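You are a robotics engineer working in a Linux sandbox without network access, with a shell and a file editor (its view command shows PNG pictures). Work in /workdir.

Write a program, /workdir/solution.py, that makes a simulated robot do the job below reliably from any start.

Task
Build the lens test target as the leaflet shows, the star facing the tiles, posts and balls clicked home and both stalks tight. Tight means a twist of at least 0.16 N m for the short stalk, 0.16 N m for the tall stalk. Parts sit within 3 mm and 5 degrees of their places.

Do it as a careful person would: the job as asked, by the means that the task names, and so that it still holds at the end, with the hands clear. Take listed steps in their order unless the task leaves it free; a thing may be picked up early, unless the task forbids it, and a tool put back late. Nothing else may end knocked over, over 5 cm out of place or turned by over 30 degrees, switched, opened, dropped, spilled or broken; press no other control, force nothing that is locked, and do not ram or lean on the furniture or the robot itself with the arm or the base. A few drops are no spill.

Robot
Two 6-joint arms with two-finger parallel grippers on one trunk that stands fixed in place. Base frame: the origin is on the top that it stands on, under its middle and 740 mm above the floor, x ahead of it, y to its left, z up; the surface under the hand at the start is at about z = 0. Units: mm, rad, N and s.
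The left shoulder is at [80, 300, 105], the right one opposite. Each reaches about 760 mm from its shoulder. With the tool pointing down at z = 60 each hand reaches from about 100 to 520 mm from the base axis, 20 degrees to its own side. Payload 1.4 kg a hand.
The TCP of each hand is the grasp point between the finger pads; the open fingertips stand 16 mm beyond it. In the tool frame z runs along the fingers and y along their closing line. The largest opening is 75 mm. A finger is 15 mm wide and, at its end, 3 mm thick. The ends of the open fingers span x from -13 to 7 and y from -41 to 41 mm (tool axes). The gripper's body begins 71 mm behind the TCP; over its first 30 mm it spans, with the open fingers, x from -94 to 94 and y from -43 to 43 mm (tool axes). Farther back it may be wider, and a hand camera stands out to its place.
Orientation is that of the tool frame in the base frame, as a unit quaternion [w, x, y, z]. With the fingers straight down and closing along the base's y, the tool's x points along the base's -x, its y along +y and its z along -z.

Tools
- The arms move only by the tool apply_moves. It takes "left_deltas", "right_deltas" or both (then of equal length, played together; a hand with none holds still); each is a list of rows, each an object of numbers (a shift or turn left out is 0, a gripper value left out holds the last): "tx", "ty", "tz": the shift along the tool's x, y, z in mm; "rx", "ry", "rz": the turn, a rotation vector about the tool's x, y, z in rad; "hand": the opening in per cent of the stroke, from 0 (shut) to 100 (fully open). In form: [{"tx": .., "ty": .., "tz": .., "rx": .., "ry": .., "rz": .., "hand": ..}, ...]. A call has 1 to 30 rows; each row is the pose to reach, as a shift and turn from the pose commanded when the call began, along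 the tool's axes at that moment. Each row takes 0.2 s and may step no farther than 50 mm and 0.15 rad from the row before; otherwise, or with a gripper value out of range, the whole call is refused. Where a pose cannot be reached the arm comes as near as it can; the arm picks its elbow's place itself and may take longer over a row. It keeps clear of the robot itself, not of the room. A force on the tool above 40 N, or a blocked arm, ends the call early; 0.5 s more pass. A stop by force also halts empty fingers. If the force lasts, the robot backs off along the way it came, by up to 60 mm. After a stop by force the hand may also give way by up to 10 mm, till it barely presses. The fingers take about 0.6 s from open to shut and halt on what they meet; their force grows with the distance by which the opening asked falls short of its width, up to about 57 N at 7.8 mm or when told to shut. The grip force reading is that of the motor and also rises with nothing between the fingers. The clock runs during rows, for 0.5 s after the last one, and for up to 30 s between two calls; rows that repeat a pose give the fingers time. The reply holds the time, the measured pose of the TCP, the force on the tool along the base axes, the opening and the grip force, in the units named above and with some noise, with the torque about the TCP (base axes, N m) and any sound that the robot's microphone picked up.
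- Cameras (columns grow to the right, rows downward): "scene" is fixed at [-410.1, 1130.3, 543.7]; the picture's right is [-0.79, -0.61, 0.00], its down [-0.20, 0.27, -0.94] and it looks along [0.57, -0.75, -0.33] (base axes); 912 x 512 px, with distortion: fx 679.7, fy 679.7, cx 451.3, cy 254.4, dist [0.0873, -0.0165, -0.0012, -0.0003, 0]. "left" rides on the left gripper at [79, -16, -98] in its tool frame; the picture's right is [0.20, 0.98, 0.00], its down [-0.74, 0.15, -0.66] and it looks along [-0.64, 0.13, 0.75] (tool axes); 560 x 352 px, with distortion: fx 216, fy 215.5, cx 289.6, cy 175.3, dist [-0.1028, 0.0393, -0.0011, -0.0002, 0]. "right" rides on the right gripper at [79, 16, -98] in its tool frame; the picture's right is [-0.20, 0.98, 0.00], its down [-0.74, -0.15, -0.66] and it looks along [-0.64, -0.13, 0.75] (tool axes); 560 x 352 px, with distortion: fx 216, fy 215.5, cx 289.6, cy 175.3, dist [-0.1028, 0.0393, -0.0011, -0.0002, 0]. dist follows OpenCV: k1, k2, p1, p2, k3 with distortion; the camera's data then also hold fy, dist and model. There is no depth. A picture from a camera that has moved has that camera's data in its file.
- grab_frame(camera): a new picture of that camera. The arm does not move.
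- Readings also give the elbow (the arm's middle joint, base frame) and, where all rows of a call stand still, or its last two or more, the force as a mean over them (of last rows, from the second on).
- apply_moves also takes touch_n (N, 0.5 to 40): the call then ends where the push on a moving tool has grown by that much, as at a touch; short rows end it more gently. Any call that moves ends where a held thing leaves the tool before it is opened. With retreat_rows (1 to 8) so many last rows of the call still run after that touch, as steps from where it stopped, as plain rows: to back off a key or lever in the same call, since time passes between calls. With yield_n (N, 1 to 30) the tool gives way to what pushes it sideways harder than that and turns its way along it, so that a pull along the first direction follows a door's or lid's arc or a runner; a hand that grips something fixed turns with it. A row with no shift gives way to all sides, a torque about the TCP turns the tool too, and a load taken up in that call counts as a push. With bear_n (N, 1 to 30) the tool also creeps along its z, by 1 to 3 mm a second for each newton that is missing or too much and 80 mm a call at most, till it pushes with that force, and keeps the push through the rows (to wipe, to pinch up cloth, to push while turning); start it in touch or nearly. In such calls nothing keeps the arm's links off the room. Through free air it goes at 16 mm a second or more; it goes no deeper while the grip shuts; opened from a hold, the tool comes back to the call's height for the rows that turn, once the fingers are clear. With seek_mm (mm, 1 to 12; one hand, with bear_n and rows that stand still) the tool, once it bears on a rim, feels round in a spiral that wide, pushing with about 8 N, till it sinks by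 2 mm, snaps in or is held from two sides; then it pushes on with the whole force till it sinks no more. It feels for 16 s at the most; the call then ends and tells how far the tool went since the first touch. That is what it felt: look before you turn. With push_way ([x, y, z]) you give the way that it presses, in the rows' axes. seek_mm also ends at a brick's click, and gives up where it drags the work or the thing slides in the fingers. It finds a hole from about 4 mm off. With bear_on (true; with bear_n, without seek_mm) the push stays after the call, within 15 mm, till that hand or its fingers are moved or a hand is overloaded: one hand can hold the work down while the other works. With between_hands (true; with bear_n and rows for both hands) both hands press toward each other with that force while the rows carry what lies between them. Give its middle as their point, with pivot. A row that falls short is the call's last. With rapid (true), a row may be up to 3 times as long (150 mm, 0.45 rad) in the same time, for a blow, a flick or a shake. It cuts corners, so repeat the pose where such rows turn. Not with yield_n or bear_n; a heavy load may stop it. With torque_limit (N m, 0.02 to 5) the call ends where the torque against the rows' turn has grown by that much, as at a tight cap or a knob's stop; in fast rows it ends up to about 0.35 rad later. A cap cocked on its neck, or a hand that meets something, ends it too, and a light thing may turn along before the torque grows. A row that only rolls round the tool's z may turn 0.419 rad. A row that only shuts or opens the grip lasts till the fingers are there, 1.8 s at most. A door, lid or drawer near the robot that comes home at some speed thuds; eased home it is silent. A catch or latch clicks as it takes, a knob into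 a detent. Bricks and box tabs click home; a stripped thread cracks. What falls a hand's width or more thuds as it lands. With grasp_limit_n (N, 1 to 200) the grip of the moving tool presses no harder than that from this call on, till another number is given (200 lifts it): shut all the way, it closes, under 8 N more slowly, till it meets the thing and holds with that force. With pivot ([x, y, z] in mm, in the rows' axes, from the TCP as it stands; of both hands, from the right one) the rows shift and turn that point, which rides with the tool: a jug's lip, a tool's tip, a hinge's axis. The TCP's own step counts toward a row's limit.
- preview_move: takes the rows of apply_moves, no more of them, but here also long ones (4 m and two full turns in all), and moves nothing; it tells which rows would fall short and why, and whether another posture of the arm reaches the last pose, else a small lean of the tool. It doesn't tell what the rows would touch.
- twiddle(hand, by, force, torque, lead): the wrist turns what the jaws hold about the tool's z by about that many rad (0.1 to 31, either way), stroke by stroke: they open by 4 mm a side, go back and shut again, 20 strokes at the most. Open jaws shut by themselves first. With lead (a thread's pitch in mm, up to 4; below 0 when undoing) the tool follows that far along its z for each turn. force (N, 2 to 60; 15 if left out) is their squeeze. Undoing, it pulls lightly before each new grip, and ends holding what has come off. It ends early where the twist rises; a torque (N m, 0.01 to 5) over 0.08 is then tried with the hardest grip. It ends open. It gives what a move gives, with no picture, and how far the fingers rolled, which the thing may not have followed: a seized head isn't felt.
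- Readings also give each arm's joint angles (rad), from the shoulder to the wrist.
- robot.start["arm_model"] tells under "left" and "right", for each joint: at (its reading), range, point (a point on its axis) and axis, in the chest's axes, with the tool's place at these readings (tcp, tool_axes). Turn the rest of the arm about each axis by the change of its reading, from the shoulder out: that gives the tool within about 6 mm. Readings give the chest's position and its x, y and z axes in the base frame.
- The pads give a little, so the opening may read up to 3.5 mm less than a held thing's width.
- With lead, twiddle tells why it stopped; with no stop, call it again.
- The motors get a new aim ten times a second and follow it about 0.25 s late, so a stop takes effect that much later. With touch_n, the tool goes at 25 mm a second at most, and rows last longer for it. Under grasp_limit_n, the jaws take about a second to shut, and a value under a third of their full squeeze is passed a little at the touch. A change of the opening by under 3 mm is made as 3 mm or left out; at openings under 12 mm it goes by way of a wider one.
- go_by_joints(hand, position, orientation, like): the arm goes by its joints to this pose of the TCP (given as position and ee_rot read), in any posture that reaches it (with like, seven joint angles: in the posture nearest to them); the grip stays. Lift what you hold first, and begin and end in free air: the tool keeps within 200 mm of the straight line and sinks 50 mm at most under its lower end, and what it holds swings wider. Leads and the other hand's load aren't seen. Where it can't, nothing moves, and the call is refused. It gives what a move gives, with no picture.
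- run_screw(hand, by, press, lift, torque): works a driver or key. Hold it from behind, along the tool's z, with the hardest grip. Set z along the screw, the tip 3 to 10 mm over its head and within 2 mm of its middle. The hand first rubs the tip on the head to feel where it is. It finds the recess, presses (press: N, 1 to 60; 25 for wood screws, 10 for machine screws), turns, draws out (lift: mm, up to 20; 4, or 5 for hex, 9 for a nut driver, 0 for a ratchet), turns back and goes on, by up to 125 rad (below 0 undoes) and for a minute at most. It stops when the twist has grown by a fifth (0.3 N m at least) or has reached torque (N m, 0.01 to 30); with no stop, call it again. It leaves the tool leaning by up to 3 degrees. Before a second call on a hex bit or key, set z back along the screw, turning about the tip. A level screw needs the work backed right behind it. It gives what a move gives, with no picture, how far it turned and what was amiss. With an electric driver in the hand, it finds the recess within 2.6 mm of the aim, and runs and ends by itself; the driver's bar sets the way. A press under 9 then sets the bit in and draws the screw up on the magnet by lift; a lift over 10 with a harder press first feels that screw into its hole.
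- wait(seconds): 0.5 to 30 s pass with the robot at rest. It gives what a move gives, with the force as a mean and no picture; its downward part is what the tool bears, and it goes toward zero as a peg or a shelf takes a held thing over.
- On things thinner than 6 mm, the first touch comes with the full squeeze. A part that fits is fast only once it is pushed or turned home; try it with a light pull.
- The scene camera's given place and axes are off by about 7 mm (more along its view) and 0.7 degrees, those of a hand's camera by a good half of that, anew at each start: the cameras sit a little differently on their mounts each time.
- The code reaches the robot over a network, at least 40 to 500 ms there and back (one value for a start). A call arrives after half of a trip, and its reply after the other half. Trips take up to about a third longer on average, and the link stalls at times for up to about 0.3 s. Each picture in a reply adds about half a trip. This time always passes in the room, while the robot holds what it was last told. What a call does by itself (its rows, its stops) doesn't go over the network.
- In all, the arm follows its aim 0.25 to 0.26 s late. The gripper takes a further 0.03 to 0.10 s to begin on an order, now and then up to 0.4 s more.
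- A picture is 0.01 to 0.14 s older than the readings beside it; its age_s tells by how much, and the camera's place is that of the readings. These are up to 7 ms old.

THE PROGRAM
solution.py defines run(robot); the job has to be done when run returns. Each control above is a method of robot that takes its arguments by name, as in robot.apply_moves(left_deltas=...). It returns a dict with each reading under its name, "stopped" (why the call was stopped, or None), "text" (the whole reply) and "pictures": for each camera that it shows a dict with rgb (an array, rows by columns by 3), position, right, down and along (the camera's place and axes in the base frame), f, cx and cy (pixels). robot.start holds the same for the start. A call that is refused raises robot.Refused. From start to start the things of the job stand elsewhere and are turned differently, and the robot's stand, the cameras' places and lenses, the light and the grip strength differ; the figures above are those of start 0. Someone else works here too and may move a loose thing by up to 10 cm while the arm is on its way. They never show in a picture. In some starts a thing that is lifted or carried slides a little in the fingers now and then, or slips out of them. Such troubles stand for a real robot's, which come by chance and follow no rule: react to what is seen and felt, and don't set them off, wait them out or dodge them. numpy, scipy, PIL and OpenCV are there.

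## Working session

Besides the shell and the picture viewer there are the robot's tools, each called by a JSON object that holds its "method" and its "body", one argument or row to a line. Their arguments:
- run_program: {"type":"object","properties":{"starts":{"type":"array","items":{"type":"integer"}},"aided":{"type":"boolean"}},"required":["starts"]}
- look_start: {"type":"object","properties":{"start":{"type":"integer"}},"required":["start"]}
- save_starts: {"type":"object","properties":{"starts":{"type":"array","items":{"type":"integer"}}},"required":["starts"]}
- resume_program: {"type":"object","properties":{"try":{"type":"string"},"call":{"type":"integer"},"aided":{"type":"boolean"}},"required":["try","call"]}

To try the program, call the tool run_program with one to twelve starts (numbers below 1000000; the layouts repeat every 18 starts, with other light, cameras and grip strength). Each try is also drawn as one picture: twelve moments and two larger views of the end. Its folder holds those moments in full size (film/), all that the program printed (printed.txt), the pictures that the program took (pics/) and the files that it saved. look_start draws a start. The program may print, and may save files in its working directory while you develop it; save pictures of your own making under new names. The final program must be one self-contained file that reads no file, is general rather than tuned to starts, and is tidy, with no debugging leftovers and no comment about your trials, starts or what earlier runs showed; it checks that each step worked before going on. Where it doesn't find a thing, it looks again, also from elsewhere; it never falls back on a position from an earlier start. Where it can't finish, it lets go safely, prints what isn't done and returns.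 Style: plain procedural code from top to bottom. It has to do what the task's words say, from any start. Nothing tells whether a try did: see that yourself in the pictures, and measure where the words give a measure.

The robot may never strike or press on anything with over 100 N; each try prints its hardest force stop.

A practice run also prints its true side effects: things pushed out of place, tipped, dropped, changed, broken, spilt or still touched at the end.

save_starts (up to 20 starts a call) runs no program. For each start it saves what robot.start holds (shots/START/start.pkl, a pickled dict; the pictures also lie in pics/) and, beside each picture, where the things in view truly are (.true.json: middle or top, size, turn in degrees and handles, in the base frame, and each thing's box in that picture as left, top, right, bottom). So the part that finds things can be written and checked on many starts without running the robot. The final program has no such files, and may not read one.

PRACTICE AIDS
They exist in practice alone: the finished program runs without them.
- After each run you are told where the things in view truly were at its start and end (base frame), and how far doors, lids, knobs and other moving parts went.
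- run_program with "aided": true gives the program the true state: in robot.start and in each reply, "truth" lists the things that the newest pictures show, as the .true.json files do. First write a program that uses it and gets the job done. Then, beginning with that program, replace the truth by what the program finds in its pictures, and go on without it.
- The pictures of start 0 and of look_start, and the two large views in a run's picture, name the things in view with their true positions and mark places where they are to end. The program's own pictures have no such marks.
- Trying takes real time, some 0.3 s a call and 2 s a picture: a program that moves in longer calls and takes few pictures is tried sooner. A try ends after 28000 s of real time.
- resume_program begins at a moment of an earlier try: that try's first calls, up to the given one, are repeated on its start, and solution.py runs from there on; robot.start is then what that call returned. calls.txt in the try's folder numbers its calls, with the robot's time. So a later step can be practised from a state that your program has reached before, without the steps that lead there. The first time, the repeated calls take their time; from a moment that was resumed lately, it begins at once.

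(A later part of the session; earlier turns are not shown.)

```bash
cd /workdir/src; cat 55_clearance.py 60_motion.py 50_calibration.py
```

```text
# ---------------------------------------------------------------- keeping clear

def finger_spheres():
    spheres = []
    for z in (14, 8, 1, -6, -13, -22, -32, -43, -54, -65):
        back, outer = 0.884 * z - 19.8, np.interp(z, (-54, -12, 15), (25.2, 7.5, 2.7))
        for x in np.linspace(6, back, 2 + int(-back / 14)):
            spheres += [(x, y, z, np.interp(z, (-50, 0), (3.5, 1))) for y in (0, outer)]
    return np.array(spheres)


FINGER_SPHERES = finger_spheres()
BODY_SPHERES = np.array([(x, y, z, 11) for x in (-1, -22, -44, -66, -85) for y in (-36, -18, 0, 18, 36) for z in (-75,)]
                        + [(x, y, -90, 14) for x in (-14, -76) for y in (-32, 0, 32)]
                        + [(-44, 0, z, 36) for z in (-110, -140, -170)]
                        + [(x, 0, z, 15) for x, z in ((0, -130), (22, -125), (44, -118), (62, -112))], float)
PEDESTAL = shape([drum([(0, 45), (135, 45)]), solid(np.vstack([oblong(0, 0, z, 84, 214) for z in (0, 8)] + [ring(45, 75, count=8)]), spacing=500)])
POLE = shape([drum([(0, 52), (75, 52)]), solid(np.vstack([ring(30, 70, count=8), ring(30, 900, (-120, 0), 8)]), spacing=500)])


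def hand_spheres(hand, width, load=None):
    """Rows of centre and radius that cover the gripper and its load (a shape and its pose), in the tool frame."""
    finger = FINGER_SPHERES + [0, width / 2, 0, 0]
    spheres = [finger, finger * [1, -1, 1, 1], BODY_SPHERES, [(84, -16 * SIDE[hand], -105, 24)]]
    return np.vstack(spheres + ([] if load is None else [part_spheres(*load)]))


def part_spheres(form, at):
    cells = np.unique(np.floor(form.point / 9 + 0.01), axis=0, return_index=True)[1]
    spheres = np.vstack([np.c_[form.point, form.bevel][cells]] + [np.r_[s.corners[0], s.bevel] for s in form.solids if s.ball])
    return np.c_[carry(at, spheres[:, :3]), spheres[:, 3]]


LINK_RADII = np.array([44, 44, 50, 46, 40, 36, 36, 36, 40, 36, 38])


def link_centres(hand, joints):
    """The centres of spheres that cover the upper arm, the cranked forearm and the motor that stands out from the wrist."""
    _, points, axes = arm_chain(hand, joints)
    shoulder, elbow, knuckle, wrist = (points[..., index:index + 1, :] for index in range(1, 5))
    crank, shares = np.cross(unit(knuckle - elbow), axes[..., 2:3, :]), np.linspace(0.05, 1, 6)[:, None]
    return np.concatenate([shoulder + (elbow - shoulder) * [[0.5], [0.75], [1]],
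                           elbow + (knuckle - elbow) * shares + 58 * crank * (1 - shares),
                           wrist + (knuckle - wrist) * [[0.5], [0]] + axes[..., 4:5, :] * [[35], [58]]], -2)


def distances(form, points, far):
    """How far points in a shape's frame lie outside it, up to far."""
    result = np.full(len(points), float(far))
    near = np.flatnonzero(((points > form.low - far) & (points < form.high + far)).all(1))
    for piece in form.solids if len(near) else ():
        close = near[((points[near] > piece.low - far) & (points[near] < piece.high + far)).all(1)]
        if piece.ball:
            outside = np.linalg.norm(points[close] - piece.corners[0], axis=1) - piece.bevel
        else:
            outside = (points[close] @ piece.planes[:, :3].T + piece.planes[:, 3]).max(1)
        result[close] = np.minimum(result[close], outside)
    return result


def room(centres, radii, obstacles, enough=25):
    """The least gap between each set of spheres and the obstacles (pairs of shape and pose), up to enough."""
    flat, far = centres.reshape(-1, 3), enough + radii.max()
    least = np.full(len(flat), float(far))
    middle = (flat.min(0) + flat.max(0)) / 2
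    spread = np.linalg.norm(flat.max(0) - middle)
    for form, at in obstacles:
        if np.linalg.norm(carry(at, form.centre) - middle) < spread + form.radius + far:
            least = np.minimum(least, distances(form, carry(inverse(at), flat), far))
    return np.minimum((least.reshape(centres.shape[:-1]) - radii).min(-1), enough)


def arm_room(arm, joints, spheres, obstacles, enough=25):
    """The least gap that the arm and the spheres on its tool keep from the obstacles and from the upper arm."""
    tool, points, _ = arm_chain(arm.name, joints)
    upper = unit(points[..., 2:3, :] - points[..., 1:2, :])
    away = carry(tool, spheres[:, :3]) - points[..., 1:2, :]
    away -= upper * np.clip((away * upper).sum(-1, keepdims=True), 0, 264)
    own = (np.linalg.norm(away, axis=-1) - spheres[:, 3] - 45).min(-1)
    hand = room(carry(true_tool(arm, joints), spheres[:, :3]), spheres[:, 3], obstacles, enough)
    return np.minimum(np.minimum(own, hand), room(link_centres(arm.name, joints), LINK_RADII, obstacles, enough))


def tool_now(arm):
    return true_tool(arm, arm.joints, arm.play)


def held_pose(arm):
    return tool_now(arm) @ arm.grasp


def arm_shapes(arm):
    """An arm as pairs of shape and pose: its links, then its gripper."""
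    wrist = np.array([(-44, 0, -165, 44), (-44, 0, -115, 46), (0, 0, -128, 18), (35, 0, -122, 20), (84, -16 * SIDE[arm.name], -105, 30)])
    links = [globe(centre, radius) for centre, radius in zip(link_centres(arm.name, arm.joints), LINK_RADII)]
    gripper = fingers(arm.name, arm.width).solids + [globe(sphere[:3], sphere[3]) for sphere in wrist]
    return [(shape(links), np.eye(4)), (shape(gripper), tool_now(arm))]


def loose_things(world, without=None):
    return [(part.form, part.at) for part in world.parts if part.at is not None and part is not without]


def obstacles_for(world, arm, without=None):
    other = world.arms[OTHER[arm.name]]
    load = [(other.load.form, held_pose(other))] if other.load and other.load is not without else []
    return world.floors + world.fixtures + loose_things(world, without) + load + arm_shapes(other)


# ---------------------------------------------------------------- moving

ROW_KEYS = ("tx", "ty", "tz", "rx", "ry", "rz")
STROKE = 75.0
PLAY = 0.002
LONGEST_LEAD = 75.0
# How far each joint's motor and its link give way, in rad for each N m.
MOTOR_GIVE = 1 / np.array([200, 380, 500, 12, 14, 12])
LINK_GIVE = np.array([0.08, 0.08, 0.09, 0.35, 0.6, 0.3]) * DEG
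# Joints of the right arm (the left mirrors them) that keep it out of the way, and that hold its hand high over its side.
PARKED = np.array([-1.2, -0.6, 2.0, 1.2, 0.0, 0.0])
RAISED = np.array([0.1, -0.5, 1.8, 1.2, 0.0, 0.0])


def mirrored(hand, joints):
    return joints * np.array([-SIDE[hand], 1, 1, 1, -SIDE[hand], -SIDE[hand]])


def take_up_play(arm, first_joint):
    arm.play = float(np.clip(arm.play + (first_joint - arm.joints[0]) / PLAY, -1, 1))


def note(world, reply):
    """Keeps the readings of a reply."""
    for arm in world.arms.values():
        joints = read_joints(arm.name, reply)
        take_up_play(arm, joints[0])
        arm.joints, arm.width, arm.force = joints, reply[arm.name + "_width"], np.array(reply[arm.name + "_force"])
    world.snaps += "snap" in reply.get("text", "")
    return reply


def send(world, arm, path, opening=None, start=None, **options):
    """One call that takes the arm through rows of joints. They count from its readings, unless a start is given."""
    local = inverse(arm_chain(arm.name, arm.joints if start is None else start)[0]) @ arm_chain(arm.name, np.asarray(path))[0]
    rows = [dict(zip(ROW_KEYS, step.tolist())) for step in gap(local, np.eye(4))]
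    if opening is not None:
        rows = [dict(row, hand=float(np.clip(100 * opening / STROKE, 0, 100))) for row in rows]
    reply = note(world, world.robot.apply_moves(**{arm.name + "_deltas": rows}, **options))
    arm.aim = arm.joints if reply["stopped"] else path[-1]
    for one in world.arms.values():
        if one.load and one.width < one.held_width / 2:
            part, one.load = one.load, None
            part.at, part.last = None, tool_now(one)[:3, 3]
            raise Failed(f"the {part.name} slipped out of the fingers")
    return reply


def glide(world, arm, goal, pace=14, opening=None, **options):
    """Takes the tool straight to a true pose."""
    start = tool_now(arm)
    step = gap(goal, start)
    count = int(max(np.linalg.norm(step[:3]) / pace, np.linalg.norm(step[3:]) / 0.08)) + 1
    tools = nudge(start, np.linspace(0, 1, count + 1)[1:, None] * step)
    swivel = joints_for(arm, goal, arm.play)[0][0] - arm.joints[0]
    joints, margin = joints_for(arm, tools, np.clip(arm.play + 4 * swivel / PLAY, -1, 1))
    if margin.min() < -0.02 or count > 30:
        raise Failed(f"the {arm.name} arm does not reach there")
    return send(world, arm, joints, opening, **options)


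def settle(world, arm, goal, within):
    """Corrects the soft arm until the tool lies so near to a true pose, or till something is in its way."""
    for _ in range(5):
        miss = gap(goal, tool_now(arm))
        trace("  settle", miss[:3], miss[3:] / DEG)  # dev
        if np.linalg.norm(miss * [1, 1, 0.5, 40, 40, 40]) < within or np.linalg.norm(arm.force) > 13:
            return
        glide(world, arm, nudge(tool_now(arm), 0.65 * miss))


def set_fingers(world, arm, opening):
    """Opens or shuts the fingers, and leaves the arm's aim as it is."""
    return send(world, arm, [arm.aim], opening, start=arm.aim)


def drive(world, arm, joints, count):
    """In touch with something: takes the arm's aim to these joints, wherever the tool itself stays."""
    return send(world, arm, np.linspace(arm.aim, joints, count + 1)[1:], start=arm.aim)


def drive_to(world, arm, tool, pace=4):
    """In touch with something: aims the tool at a true pose."""
    joints = joints_for(arm, tool, arm.play)[0]
    step = gap(*arm_chain(arm.name, np.array([joints, arm.aim]))[0])
    return drive(world, arm, joints, min(30, int(max(np.linalg.norm(step[:3]) / pace, np.linalg.norm(step[3:]) / 0.05)) + 1))


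def press(world, arm, tool, point, forces):
    """Presses straight down on a point from a tool pose with each of the forces, till something snaps.
    The soft joints are aimed beyond that pose by as much as they give way, so that the tool keeps it."""
    home, snaps = joints_for(arm, tool, arm.play)[0], world.snaps
    held, points, axes = arm_chain(arm.name, home)
    torques, trim = (np.cross(point - points, -EZ) * axes).sum(1) / 1000, np.zeros(6)
    for force in forces:
        wanted = home + force * torques * LINK_GIVE
        aim = wanted + force * torques * MOTOR_GIVE + trim
        if np.linalg.norm(gap(arm_chain(arm.name, aim)[0], held)[:3]) > LONGEST_LEAD:
            break
        reply = drive(world, arm, aim, 4)
        trim[3:] += (wanted - arm.joints)[3:]
        trace("  press", force, arm.force, "joints off", (arm.joints - wanted) * 1000, "trim", trim[3:] * 1000, "lead", np.linalg.norm(gap(arm_chain(arm.name, aim)[0], held)[:3]))  # dev
        if world.snaps > snaps or reply["stopped"] or np.linalg.norm(arm.force) > 34:
            break


def spaced(arm, curve, pace):
    """Rows along a dense curve of joints that start and end gently; pace is the longest step in mm."""
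    tools = arm_chain(arm.name, curve)[0]
    steps = gap(tools[1:], tools[:-1])
    effort = np.max([np.linalg.norm(steps[:, :3], axis=1) / pace, np.linalg.norm(steps[:, 3:], axis=1) / 0.135,
                     np.abs(np.diff(curve, axis=0)).max(1) / 0.2], 0)
    done = np.r_[0, np.cumsum(effort + 1e-9)]
    count = int(np.ceil(done[-1])) + (2 if done[-1] > 1 else 0)
    strides = np.minimum(1, 0.45 * np.minimum(np.arange(count) + 1, count - np.arange(count)))
    while strides.sum() < done[-1] and count > 1:
        strides = np.insert(strides, count // 2, 1)
    marks = np.cumsum(strides) / strides.sum() * done[-1]
    return np.stack([np.interp(marks, done, column) for column in curve.T], -1)


def follow(world, arm, curve, opening=None, pace=42):
    """Follows a curve of joints through free air."""
    marks = spaced(arm, curve, pace)
    for piece in np.array_split(marks, 1 + (len(marks) - 1) // 22):
        rows = spaced(arm, np.vstack([arm.joints, piece]), pace)
        reply = send(world, arm, rows, opening)
        miss = gap(arm_chain(arm.name, rows[-1])[0], arm_chain(arm.name, arm.joints)[0])
        if reply["stopped"] or np.linalg.norm(miss[:3]) > 20 or np.linalg.norm(miss[3:]) > 0.15:
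            raise Failed(f"the {arm.name} arm was held up ({reply['stopped'] or 'it fell short'})")


def bezier(corners, count):
    share = np.linspace(0, 1, count)[:, None]
    return np.hstack([(1 - share) ** 3, 3 * share * (1 - share) ** 2, 3 * share ** 2 * (1 - share), share ** 3]) @ corners


def within_range(joints):
    return np.clip(joints, JOINT_LOW + 0.05, JOINT_HIGH - 0.05)


def displaced(arm, joints, shift):
    return within_range(arm_solve(arm.name, shifted(arm_chain(arm.name, joints)[0], shift))[0])


def way_out(arm, joints, spheres, obstacles):
    """The direction, from straight up to straight back, in which the hand best gets clear."""
    back = -arm_chain(arm.name, joints)[0][:3, 2]
    ways = unit(np.array([EZ, EZ + back, back]))
    rows = displaced(arm, joints, ways[:, None] * np.array([10, 20, 35, 55])[:, None])
    return ways[np.argmax(arm_room(arm, rows, spheres, obstacles, 16).sum(1) - [0, 0.5, 1])]


def route(world, arm, start, goal, spheres, obstacles):
    """A curve of joints that keeps well clear, but for its ends, or None.
    The best of some arches is bent further at random for as long as it comes too near to something."""
    first, last = arm_room(arm, np.array([start, goal]), spheres, obstacles)
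    leave, arrive = (way_out(arm, joints, spheres, obstacles) for joints in (start, goal))
    arches = [(0, 0, 0.33), (50, 50, 0.2), (90, 90, 0), (160, 160, 0.1), (160, 40, 0), (40, 160, 0), (160, 160, 0), (260, 260, 0)]
    best = Record(cost=np.inf)
    for attempt in range(100):
        if attempt < len(arches):
            rise, fall, share = arches[attempt]
            middle = np.array([displaced(arm, start + share * (goal - start), rise * leave),
                               displaced(arm, goal + share * (start - goal), fall * arrive)])
        else:
            middle = within_range(best.middle + world.dice.normal(size=(2, 6)) * [1, 1, 1, 1.6, 1.6, 2] * world.dice.uniform(0.02, 0.3))
        curve = bezier(np.vstack([start, middle, goal]), 200)
        rows = spaced(arm, curve, 10)
        ways = np.cumsum(np.linalg.norm(np.diff(arm_chain(arm.name, np.vstack([start, rows]))[0][:, :3, 3], axis=0), axis=1))
        wanted = np.minimum(16, np.minimum(first + 0.15 * ways, last + 0.15 * (ways[-1] - ways)) - 1.5)
        gaps = arm_room(arm, rows, spheres, obstacles)
        lacks = np.maximum(wanted - gaps, 0)
        clear = lacks.max() < 6 and gaps.min() > min(first, last, 5) - 2 and np.abs(curve[:, 4]).max() < 1.4
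        cost = (lacks ** 2).sum() + 100 * (not clear) + ways[-1] / 100
        if cost < best.cost:
            best = Record(cost=cost, middle=middle, curve=curve if clear else None)
        if clear and not lacks.any():
            return curve
    return best.curve


def get_clear(world, arm, spheres, obstacles):
    """Draws the empty hand out from among things, till these spheres on its tool have room."""
    way = way_out(arm, arm.joints, hand_spheres(arm.name, arm.width), obstacles)
    rows = displaced(arm, arm.joints, way * np.arange(0, 121, 10)[:, None])
    count = arm_room(arm, rows, spheres, obstacles, 8).argmax()
    if count:
        trace("get clear", count)  # dev
        follow(world, arm, np.vstack([arm.joints, rows[1:count + 1]]))


def travel(world, arm, goal, opening=None):
    """Takes an arm, with what it holds, to these joints round all known things, if need be by way of a higher pose."""
    obstacles = obstacles_for(world, arm)
    spheres = hand_spheres(arm.name, opening or arm.width, arm.load and (arm.load.form, arm.grasp))
    if opening is not None:
        get_clear(world, arm, spheres, obstacles)
    ends = [displaced(arm, joints, 70 * way_out(arm, joints, spheres, obstacles)) for joints in (arm.joints, goal)]
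    for stops in ([], ends, [mirrored(arm.name, RAISED)]):
        curves = []
        for start, end in itertools.pairwise([arm.joints, *stops, goal]):
            curves.append(route(world, arm, start, end, spheres, obstacles))
            if curves[-1] is None:
                break
        else:
            trace("travel", arm.name, len(stops)) if stops else None  # dev
            for curve in curves:
                follow(world, arm, curve, opening, 34 if arm.load else 42)
            return
    raise NoWay(f"there is no clear way for the {arm.name} arm")


# ---------------------------------------------------------------- calibrating the arms

def camera_pose(arm, joints, play):
    return true_tool(arm, joints, play) @ arm.mount


ARM_NOISE = np.linalg.inv(belief(0.4, 0.1))


def calibrate(arm):
    """Finds the faults of an arm's readings that best explain its sightings of the base."""
    for _ in range(3):
        info, pull = np.diag(FAULT_SPREAD ** -2.0), -arm.fault / FAULT_SPREAD ** 2
        for sight in arm.sightings:
            camera = camera_pose(arm, sight.joints, sight.play)
            miss = gap(sight.base, camera @ sight.seen)
            lever = carried_over(sight.base[:3, 3] - camera[:3, 3])
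            trust = np.linalg.inv(sight.noise + lever @ ARM_NOISE @ lever.T)
            trust = trust / (1 + miss @ trust @ miss / 40)
            slopes = fault_slopes(arm, sight.joints, sight.play, sight.base[:3, 3])
            info, pull = info + slopes.T @ trust @ slopes, pull + slopes.T @ trust @ miss
        arm.doubt = np.linalg.inv(info)
        arm.fault = arm.fault + arm.doubt @ pull
```

```bash
cd /workdir/src; cat 80_plan.py 82_hold.py 84_take.py
```

```text
# ---------------------------------------------------------------- choosing grips

# For each kind of part: how far above its seat it first meets the base or what stands on it.
ENTRY = {"tile": POCKET, "post": SOCKET_HEIGHT, "chart": POST_HEIGHT - SOCKET_HEIGHT, "rail": 13, "ramp": POCKET,
         "stalk": STUD_HEIGHT, "ball": 9}
HOVER, LIFT, STANDOFF = 12.0, 25.0, 40.0
LOOSE_GAP, WIDE_GAP, NARROW_GAP, RELEASE_GAP = 22.0, 16.0, 8.0, 7.0
CHART_DROPS = (0, 15, 30, 45)


def pinches(azimuths, width, points, pitches, cost=0.0):
    """Grips that close across z on each point (x, y, z, how far along the fingers it lies, cost).
    At azimuth 0 they close along y; the fingers are pitched from straight down by each angle."""
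    grips = []
    for azimuth, point, pitch, flip in itertools.product(azimuths, points, pitches, (0, np.pi)):
        rot = turn(azimuth * DEG * EZ) @ turn(pitch * DEG * EY) @ DOWN @ turn(flip * EZ)
        grips.append((pose(point[:3], rot) @ pose([1, 0, -point[3]]), width, cost + point[4] + (pitch / 70) ** 2))
    return grips


def grip_list(part):
    steep = range(-90, 91, 15)
    if part.kind == "tile":
        return pinches((0, 90), 27.9, [(0, 0, 13, 11, 0), (0, 0, 11, 11, 0.3), (0, 0, 15, 10, 0.3)], range(-40, 41, 10))
    if part.kind == "post":
        points = [(0, 0, z, 3, cost) for z, cost in ((108, 0.3), (90, 0), (70, 0), (50, 0))]
        return pinches((0,), 19.8, points, steep, 0.2) + pinches((90,), 16, points, steep)
    if part.kind == "chart":
        points = [(0, y, z, 5, (y / 70) ** 2 + (90 - z) / 80) for y in range(-66, 67, 22) for z in (90, 70, 50, 25)]
        return pinches((90,), 4, points, range(-110, 111, 10))
    if part.kind == "rail":
        points = [(0, y, z, 11, (y / 50) ** 2 + (z - 7) / 4) for y in range(-66, 67, 22) for z in (7, 9.5)]
        return pinches((90,), 20, points, range(-70, 71, 10))
    if part.kind == "ramp":
        return pinches((0,), 35.8, [(10, 0, 28, 5, 0), (25, 0, 38, 5, 0.2), (-5, 0, 22, 7, 0.3)], range(-75, 76, 15))
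    if part.kind == "stalk":
        top, across = part.form.high[2] - 9, [side * angle for side in (1, -1) for angle in range(30, 141, 10)]
        return (pinches((0, 90), 12.9, [(0, 0, z, 5, abs(top - 13 - z) / 30) for z in np.arange(top - 13, 31, -15)], (0,))
                + pinches((0,), 12.9, [(0, 0, z, along, (along - 8) / 8) for z in (29, top - 9) for along in (8, 11.5)], across)
                + pinches((0,), FOOT_WIDTH, [(0, 0, 7, 7, 0)], across))
    return pinches((0,), 37.9, [(0, 0, BALL_MIDDLE, 4, 0), (0, 0, BALL_MIDDLE, 9, 0.3)], range(-90, 91, 10))


def grips_of(part):
    """The part's grips as arrays: tool pose in the part's frame, width and cost."""
    if not hasattr(part, "grips"):
        at, width, cost = (np.array(column) for column in zip(*grip_list(part)))
        keep = room(carry(at, BODY_SPHERES[:, :3]), BODY_SPHERES[:, 3], [(part.form, np.eye(4))]) > 8
        part.grips = Record(at=at[keep], width=width[keep], cost=cost[keep], ease=0.0)
    return part.grips


def backed(tool, distance):
    return tool @ pose(-distance * EZ)


def turned_alike(part, at):
    """The poses in which the part fills the same place."""
    return at @ spin(EZ, np.arange(part.turns) * 2 * np.pi / part.turns)


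def strain(world, arm, part, stations, openings, ease=0.0):
    """The cost of visiting each row of tool poses at its opening; inf where that is impossible.
    With ease, so many mm less room are asked for."""
    joints, margin = joints_for(arm, stations)
    margin = margin.min(1)
    cost = np.where(margin > 0.04 - 0.015 * ease, 3 * np.clip(1 - margin / 0.25, 0, 1) ** 2, np.inf)
    others = obstacles_for(world, arm, part)[len(world.floors):]

    def batches():
        for opening in np.unique(openings):
            rows = np.flatnonzero(np.isfinite(cost) & (openings == opening))
            for first in range(0, len(rows), 100):
                yield rows[first:first + 100], hand_spheres(arm.name, opening)

    for rows, spheres in batches():
        low = room(carry(stations[rows, 0], spheres[:, :3]), spheres[:, 3] + 7 * (spheres[:, 3] > 10), world.floors, 4)
        cost[rows] += np.where(low > 0.3 - ease, 0.8 * (1 - low / 4) ** 2, np.inf)
    for rows, spheres in batches():
        side = arm_room(arm, joints[rows], spheres, others, 12).min(1)
        cost[rows] += np.where(side > 1 - ease / 2, 4 * (1 - side / 12) ** 3, np.inf)
    return cost


def cheapest(costs, poses):
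    """For each grip, the least of its costs over several poses, and that pose."""
    best = costs.argmin(0)
    return costs[best, np.arange(costs.shape[1])], poses[best]


def pick_poses(world, part, at, loosely):
    """The poses that grips may assume for a part that lies so, and their costs. Closing fingers true up a slight twist."""
    if part.form.round_z and tilt(at) < 0.3:
        return turned_alike(part, at)[::2], 0
    if part.form.round_z:
        at = at @ spin(EZ, np.arctan2(-at[2, 1], -at[2, 0]))
    if part.kind == "chart":
        return at @ spin(EY, np.array([0, -2, -4]) * DEG), np.array([0, 0.5, 1.5])
    if not loosely:
        return at[None], 0
    twists = unit(world.dice.normal(size=(80, 3))) * np.linspace(0.1, 0.6, 80)[:, None]
    return at @ pose(part.form.centre, turn(twists)) @ pose(-part.form.centre), 20 * (twists ** 2).sum(1)


def pick_costs(world, arm, part, at, spare, loosely=False):
    """For each grip: the cost of taking the part with the fingers so much wider than it, and the pose that this assumes."""
    grips, (poses, extra) = grips_of(part), pick_poses(world, part, at, loosely)
    tools = (poses[:, None] @ grips.at).reshape(-1, 4, 4)
    stations = np.stack([tools, backed(tools, 15), backed(tools, STANDOFF), shifted(tools, LIFT * EZ)], 1)
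    costs = strain(world, arm, part, stations, np.tile(grips.width + spare, len(poses)))
    costs += 6 * tools[:, 2, 1] ** 2 + 0.5 * (1 + tools[:, 2, 2]) + (spare < WIDE_GAP)
    for hand, tool in part.shunned:
        costs += 4 * (hand == arm.name) * np.exp(-((gap(tools, tool) / [40, 40, 40, 0.4, 0.4, 0.4]) ** 2).sum(1))
    return cheapest(costs.reshape(len(poses), -1) + np.reshape(extra, (-1, 1)), poses)


def put_costs(world, arm, part, grips, poses, hover):
    """For each of the poses and each grip: the cost of lowering the part there from so high, and leaving it."""
    tools = (poses[:, None] @ grips.at).reshape(-1, 4, 4)
    hover = np.repeat(hover * np.ones(len(poses)), len(grips.at))[:, None] * EZ
    stations = np.stack([tools, shifted(tools, hover / 2), shifted(tools, hover), backed(tools, 30)], 1)
    return strain(world, arm, part, stations, np.tile(grips.width + RELEASE_GAP, len(poses)), grips.ease).reshape(len(poses), -1)


def seat_costs(world, arm, part, grips):
    """For each grip: the cost of seating the part, and the pose in which it is let go."""
    seats, drops = turned_alike(part, world.base @ part.seat), np.array(CHART_DROPS if part.kind == "chart" else [0])
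    seats = shifted(seats, drops[:, None] * EZ)
    usable = (grips.at[:, 2, 2] < -0.99) | (part.kind != "stalk")
    costs = np.full((len(seats), len(usable)), np.inf)
    if usable.any():
        chosen = Record(at=grips.at[usable], width=grips.width[usable], ease=grips.ease)
        costs[:, usable] = put_costs(world, arm, part, chosen, seats, ENTRY[part.kind] + HOVER - drops)
    return cheapest(costs + drops[:, None] / 12 + grips.cost, seats)


def free_spots(world, part, rest):
    """Poses on the open mat or table in which the part could be put down, in random order."""
    others, lying = world.fixtures + known_things(world, part), resting(part.form, rest)
    for _ in range(1500):
        place = np.r_[world.dice.uniform((150, -450), (480, 450)), 0]
        at = pose(place + floor_at(world, place) * EZ, turn(world.dice.uniform(0, 2 * np.pi) * EZ)) @ lying
        spheres = part_spheres(part.form, at)
        round_it = (spheres[:, None, :3] + ring(8, 0, count=4)).reshape(-1, 3)
        if np.ptp(floor_at(world, round_it)) == 0 and room(spheres[None, :, :3], spheres[:, 3], others)[0] > 20:
            yield at


def hands_apart(part, arms, grips):
    """The gap between two hands at these two of a part's grips, also while they come and go."""
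    hands = [hand_spheres(arm.name, part.grips.width[grip] + WIDE_GAP) for arm, grip in zip(arms, grips)]
    near, far = ([carry(backed(part.grips.at[grip], back), hand[:, :3]) for hand, grip in zip(hands, grips)] for back in (0, 25))
    return min((cdist(one, two) - hands[0][:, 3:] - hands[1][:, 3]).min() for one, two in (near, (near[0], far[1]), (far[0], near[1])))


def meeting(world, part, arms, grips):
    """A pose in the air in which one hand can pass the part on to the other, and its cost."""
    places = world.dice.uniform((200, -150, 170), (400, 150, 330), (4000, 3))
    poses = pose(places, Rotation.random(len(places), random_state=world.dice).as_matrix()) @ pose(-part.form.centre)
    grips = part.grips.at[list(grips)]
    solved = [joints_for(arm, np.stack([backed(poses @ grip, back) for back in (0, STANDOFF)], 1)) for arm, grip in zip(arms, grips)]
    margin = np.min([margins.min(1) for _, margins in solved], 0)
    for index in np.argsort(-margin)[:min(12, (margin > 0.1).sum())]:
        rows = [joints[index] for joints, _ in solved]
        gaps = [arm_room(arm, joints, hand_spheres(arm.name, 40, (part.form, inverse(grip))), obstacles_for(world, arm, part)[:-2])
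                for arm, joints, grip in zip(arms, rows, grips)]
        if np.min(gaps) >= 25 and cdist(*[link_centres(arm.name, joints[0]) for arm, joints in zip(arms, rows)]).min() > 150:
            return 3 * np.clip(1 - margin[index] / 0.25, 0, 1) ** 2, poses[index]
    return np.inf, None


def best_way(world, part, loosely):
    """The cheapest way to take a part: straight to its seat, by the other hand, or by a spot on the table."""
    arms, grips, spares = list(world.arms.values()), grips_of(part), (LOOSE_GAP,) if loosely else (WIDE_GAP, NARROW_GAP)
    picks = [[pick_costs(world, arm, part, part.at, spare, loosely) for spare in spares] for arm in arms]
    costs = np.array([[cost for cost, _ in row] for row in picks])
    takes, seats = costs.min(1), np.array([seat_costs(world, arm, part, grips)[0] for arm in arms])

    def way(cost, which, grip, spot=None, meeting_at=None, second=None):
        spare = costs[which, :, grip].argmin()
        twist = inverse(part.at) @ picks[which][spare][1][grip]
        return Record(cost=cost, arm=arms[which], grip=twist @ grips.at[grip], width=grips.width[grip],
                      opening=grips.width[grip] + spares[spare], spot=spot, meeting=meeting_at, second=second,
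                      grasp=inverse(twist @ grips.at[grip] if part.kind == "ball" else grips.at[grip]))

    def lowest(totals):
        return (totals.min(), *np.unravel_index(totals.argmin(), totals.shape))

    best = way(*lowest(takes + seats))
    for which in range(2) if part.kind not in ("tile", "ball") else ():
        pair, totals = (arms[which], arms[1 - which]), (takes[which] + grips.cost / 2)[:, None] + seats[1 - which] + 3.5
        pairs = zip(*np.unravel_index(np.argsort(totals, None)[:2500], totals.shape))
        hopeful = itertools.takewhile(lambda both: totals[both] < best.cost, pairs)
        apart = ((both, hands_apart(part, pair, both)) for both in hopeful)
        for both, clear in itertools.islice((row for row in apart if row[1] > 8), 16):
            cost, at = meeting(world, part, pair, both)
            cost += totals[both] + max(0, 20 - clear) / 6
            if cost < best.cost:
                best = way(cost, which, both[0], meeting_at=at, second=both[1])
    for at in itertools.islice(free_spots(world, part, part.rests[0]), 0 if part.kind == "chart" else 30):
        if best.cost < takes.min() + 6:
            break
        rests = np.array([pick_costs(world, arm, part, at, WIDE_GAP)[0] for arm in arms])
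        cost, which, grip = lowest(takes + rests + grips.cost + 4 + (rests + seats).min())
        if cost < best.cost:
            best = way(cost, which, grip, spot=at)
    return best


def at_rest(world):
    """The world as it is when both arms are parked."""
    arms = {hand: Record(**dict(vars(arm), joints=mirrored(hand, PARKED))) for hand, arm in world.arms.items()}
    return Record(**dict(vars(world), arms=arms))


def plan_for(world, part):
    plan = best_way(at_rest(world), part, False)
    if plan.cost > 14 and part.kind not in ("chart", "rail"):
        plan = min(plan, best_way(at_rest(world), part, True), key=lambda way: way.cost)
    if not np.isfinite(plan.cost):
        raise Failed(f"no grip reaches the {part.name}")
    plan.arm = world.arms[plan.arm.name]
    return plan
# ---------------------------------------------------------------- seeing what a hand holds

def nearest_alike(part, at, other):
    """Of the poses in which the part fills the same place, the one that is turned most like another."""
    if part.form.round_z:
        return pose(at[:3, 3], swing(other[:3, 2], at[:3, 2]) @ other[:3, :3])
    poses = turned_alike(part, at)
    return poses[np.linalg.norm(gap(poses, other)[:, 3:], axis=1).argmin()]


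def fit_held(world, arm, views, tool):
    """Finds how the part sits in the fingers of a hand at this tool pose, also if it has slid there."""
    part, screens, expected = arm.load, known_things(world), tool @ arm.taken
    axes = np.kron(np.eye(2), tool[:3, :3])
    held = axes @ belief((2, 0.5, 2), (1, 3, 1)) @ axes.T if len(views) > 1 else belief(0.5, 0.6)
    result = fit_shape(part.form, tool @ arm.grasp, views, (4, 3, 2, 2), held, expected, screens)
    free = axes @ belief((5, 0.5, 5), (25, 25, 25) if part.kind == "ball" else (1, 10, 1)) @ axes.T
    swung = [tool @ spin(EY, angle * DEG) @ arm.taken for angle in (0, -7, 7)]
    starts = swung + [shifted(expected, -slide * EZ) for slide in (-4, 4, 9)]
    slid = fits(part.form, starts, views, (7, 5, 3, 2), free, expected, screens)
    trace("in hand", result.support, result.count, gap(result.at, expected) / [1, 1, 1, DEG, DEG, DEG], "free", slid.support, gap(slid.at, expected) / [1, 1, 1, DEG, DEG, DEG], view=views[0], items=[(part.form, slid.at), (part.form, result.at)])  # dev
    if slid.support > max(result.support + 0.03 if len(views) > 1 else result.support * 1.15 + 0.08, 0.3):
        result, arm.taken = slid, inverse(tool) @ slid.at
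        trace("SLID")  # dev
    arm.grasp = inverse(tool) @ result.at


def gauge(world):
    """The base with the posts and stalks that stand in it."""
    standing = [part for part in world.parts if part.placed and part.kind in ("post", "stalk")]
    solids = BASE.solids + [moved(piece, part.seat[:3, 3]) for part in standing for piece in part.form.solids]
    return shape(solids, BASE.rims), [(part.form, part.at) for part in world.parts if part.at is not None and part not in standing]


def fit_gauge(world, view):
    """Fits the base in a view: near where the arm's readings put it and, failing that, as if it had been pushed aside."""
    form, screens = gauge(world)
    screens += [(arm.load.form, held_pose(arm)) for arm in world.arms.values() if arm.load]
    middle = world.base @ pose(form.centre)
    lever = carried_over(middle[:3, 3] - view.at[:3, 3])
    doubt = lever @ np.linalg.inv(belief(2, 0.5)) @ lever.T
    result = fit_shape(form, world.base, [view], (6, 4, 3, 2, 2), np.linalg.inv(doubt), None, screens)
    for enough, spread, count in ((0.65, doubt, 10), (0.5, doubt + np.diag([8, 8, 0, 0, 0, 2.5 * DEG]) ** 2, 30)):
        if result.support < enough and (result.count > 150 or spread is doubt):
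            starts = nudge(middle, world.dice.multivariate_normal(np.zeros(6), 1.5 * spread, count)) @ pose(-form.centre)
            again = fits(form, [result.at, *starts], [view], (6, 4, 3, 2, 2), np.linalg.inv(spread), world.base, screens)
            result = again if spread is doubt or again.support > 0.55 else result
    trace("base", result.support, result.count, gap(result.at, world.base) / [1, 1, 1, DEG, DEG, DEG], view=view, items=[(form, result.at)])  # dev
    return result


def anchor(world, views):
    """Corrects the views' poses by where they show the base, and gives the first one's correction.
    The arms' calibration learns from them; if the base has slid, it and its parts get new poses."""
    results = [fit_gauge(world, view) for view in views]
    good = [(view, result) for view, result in zip(views, results) if result.support > 0.55 and result.count > 120]
    slide = np.median([gap(result.at, world.base) for _, result in good] or [np.zeros(6)], 0) * [1, 1, 0, 0, 0, 1]
    if np.linalg.norm(slide * [1, 1, 0, 0, 0, 150]) > 4.5:
        trace("BASE MOVED", slide / [1, 1, 1, DEG, DEG, DEG])  # dev
        change = nudge(world.base, slide) @ inverse(world.base)
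        world.base = change @ world.base
        world.floors[-1] = (BASE, world.base)
        for part in world.parts:
            part.at = change @ part.at if part.placed else part.at
    for view, result in good:
        sightings = world.arms[view.hand].sightings
        if all(np.abs(old.joints - view.joints).max() > 0.15 for old in sightings):
            sightings.append(Record(joints=view.joints, play=view.play, base=world.base, seen=inverse(view.at) @ result.at,
                                    noise=np.linalg.inv(result.info + belief(15, 3))))
    patches = [world.base @ inverse(result.at) if result.support > 0.3 else np.eye(4) for result in results]
    for view, patch in zip(views, patches):
        view.at, view.screens[0] = patch @ view.at, (view.screens[0][0], patch @ view.screens[0][1])
    return patches[0] if views else np.eye(4)
# ---------------------------------------------------------------- taking a part

def spot_again(world, arm, part, loose):
    """Fits a part in a new close view and, if it lies loose, makes sure that it still is where it was."""
    view, prior = snap(world, arm), belief((2, 2, 0.6), (1, 1, 6)) if loose else belief(1.2, 1)
    result = appraise(world, part, [part.at], [view], prior, 0.01, rounds=1)
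    trace("spot", part.name, result.score, result.score and result.support, result.score and gap(result.at, part.at) / [1, 1, 1, DEG, DEG, DEG], view=view, items=[(part.form, getattr(result, "at", part.at))])  # dev
    if credible(part, result) and np.linalg.norm(carry(result.at, part.form.centre) - carry(part.at, part.form.centre)) < 9:
        part.at = nearest_alike(part, result.at, part.at)
    elif loose:
        raise Failed(f"the {part.name} is not where it was")


def pinch(world, arm, tool, width, name):
    """Takes the open fingers straight on to a tool pose and shuts them on something so wide. Else they open and draw back."""
    opening = arm.width
    glide(world, arm, backed(tool, 24))
    settle(world, arm, backed(tool, 24), 1.6)
    if not glide(world, arm, tool, 5, touch_n=12)["stopped"]:
        settle(world, arm, tool, 1.6)
        set_fingers(world, arm, 0)
        if max(width - 4.5, 1) < arm.width < width + 2.5:
            return
        set_fingers(world, arm, max(opening, arm.width + RELEASE_GAP))
    glide(world, arm, backed(tool, STANDOFF))
    raise Failed(f"the fingers did not get the {name}")


def grip(world, part, plan, loose):
    """Goes to a part, looks at it and shuts the fingers on it. Whether or not that works, its old pose no longer counts.
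    A grip that fails is shunned from then on."""
    arm, tool, part.last = plan.arm, part.at @ plan.grip, part.at[:3, 3]
    part.shunned.append((arm.name, tool))
    try:
        travel(world, arm, joints_for(arm, backed(tool, STANDOFF))[0], plan.opening)
        spot_again(world, arm, part, loose)
        tool = part.at @ plan.grip
        pinch(world, arm, tool, plan.width, part.name)
    finally:
        part.at = None
    part.shunned.pop()
    grasp = pose(-(inverse(tool) @ tool_now(arm))[:3, 3] * [1, 0, 1]) @ spin(EY, -gap(inverse(tool) @ tool_now(arm), np.eye(4))[4])
    arm.load, arm.held_width = part, arm.width
    arm.grasp = arm.taken = grasp @ plan.grasp


def check_hold(world, arm):
    fit_held(world, arm, [snap(world, arm)], tool_now(arm))
    arm.taken = arm.grasp


def let_go(world, arm):
    """Opens the fingers a little and draws them back off the part."""
    part, at = arm.load, held_pose(arm)
    set_fingers(world, arm, arm.width + 1 + RELEASE_GAP)
    arm.load = None
    glide(world, arm, backed(tool_now(arm), 30))
    return at


def take(world, part, plan):
    arm = plan.arm
    park(world, world.arms[OTHER[arm.name]])
    grip(world, part, plan, not in_holder(world, part, part.at[:3, 3]))
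    if glide(world, arm, shifted(tool_now(arm), LIFT * EZ), 9)["stopped"]:
        raise Failed(f"the {part.name} did not come along")
    check_hold(world, arm)


def hand_over(world, giver, at, second):
    """Passes what one hand holds to the other, at this pose and to this one of its grips."""
    part, taker = giver.load, world.arms[OTHER[giver.name]]
    travel(world, giver, joints_for(giver, at @ inverse(giver.grasp))[0])
    check_hold(world, giver)
    part.at, tool, width = held_pose(giver), part.grips.at[second], part.grips.width[second]
    part.at = nearest_alike(part, part.at, at)
    grip(world, part, Record(arm=taker, grip=tool, grasp=inverse(tool), width=width, opening=width + WIDE_GAP), False)
    let_go(world, giver)
    park(world, giver)
    check_hold(world, taker)
    return taker
```

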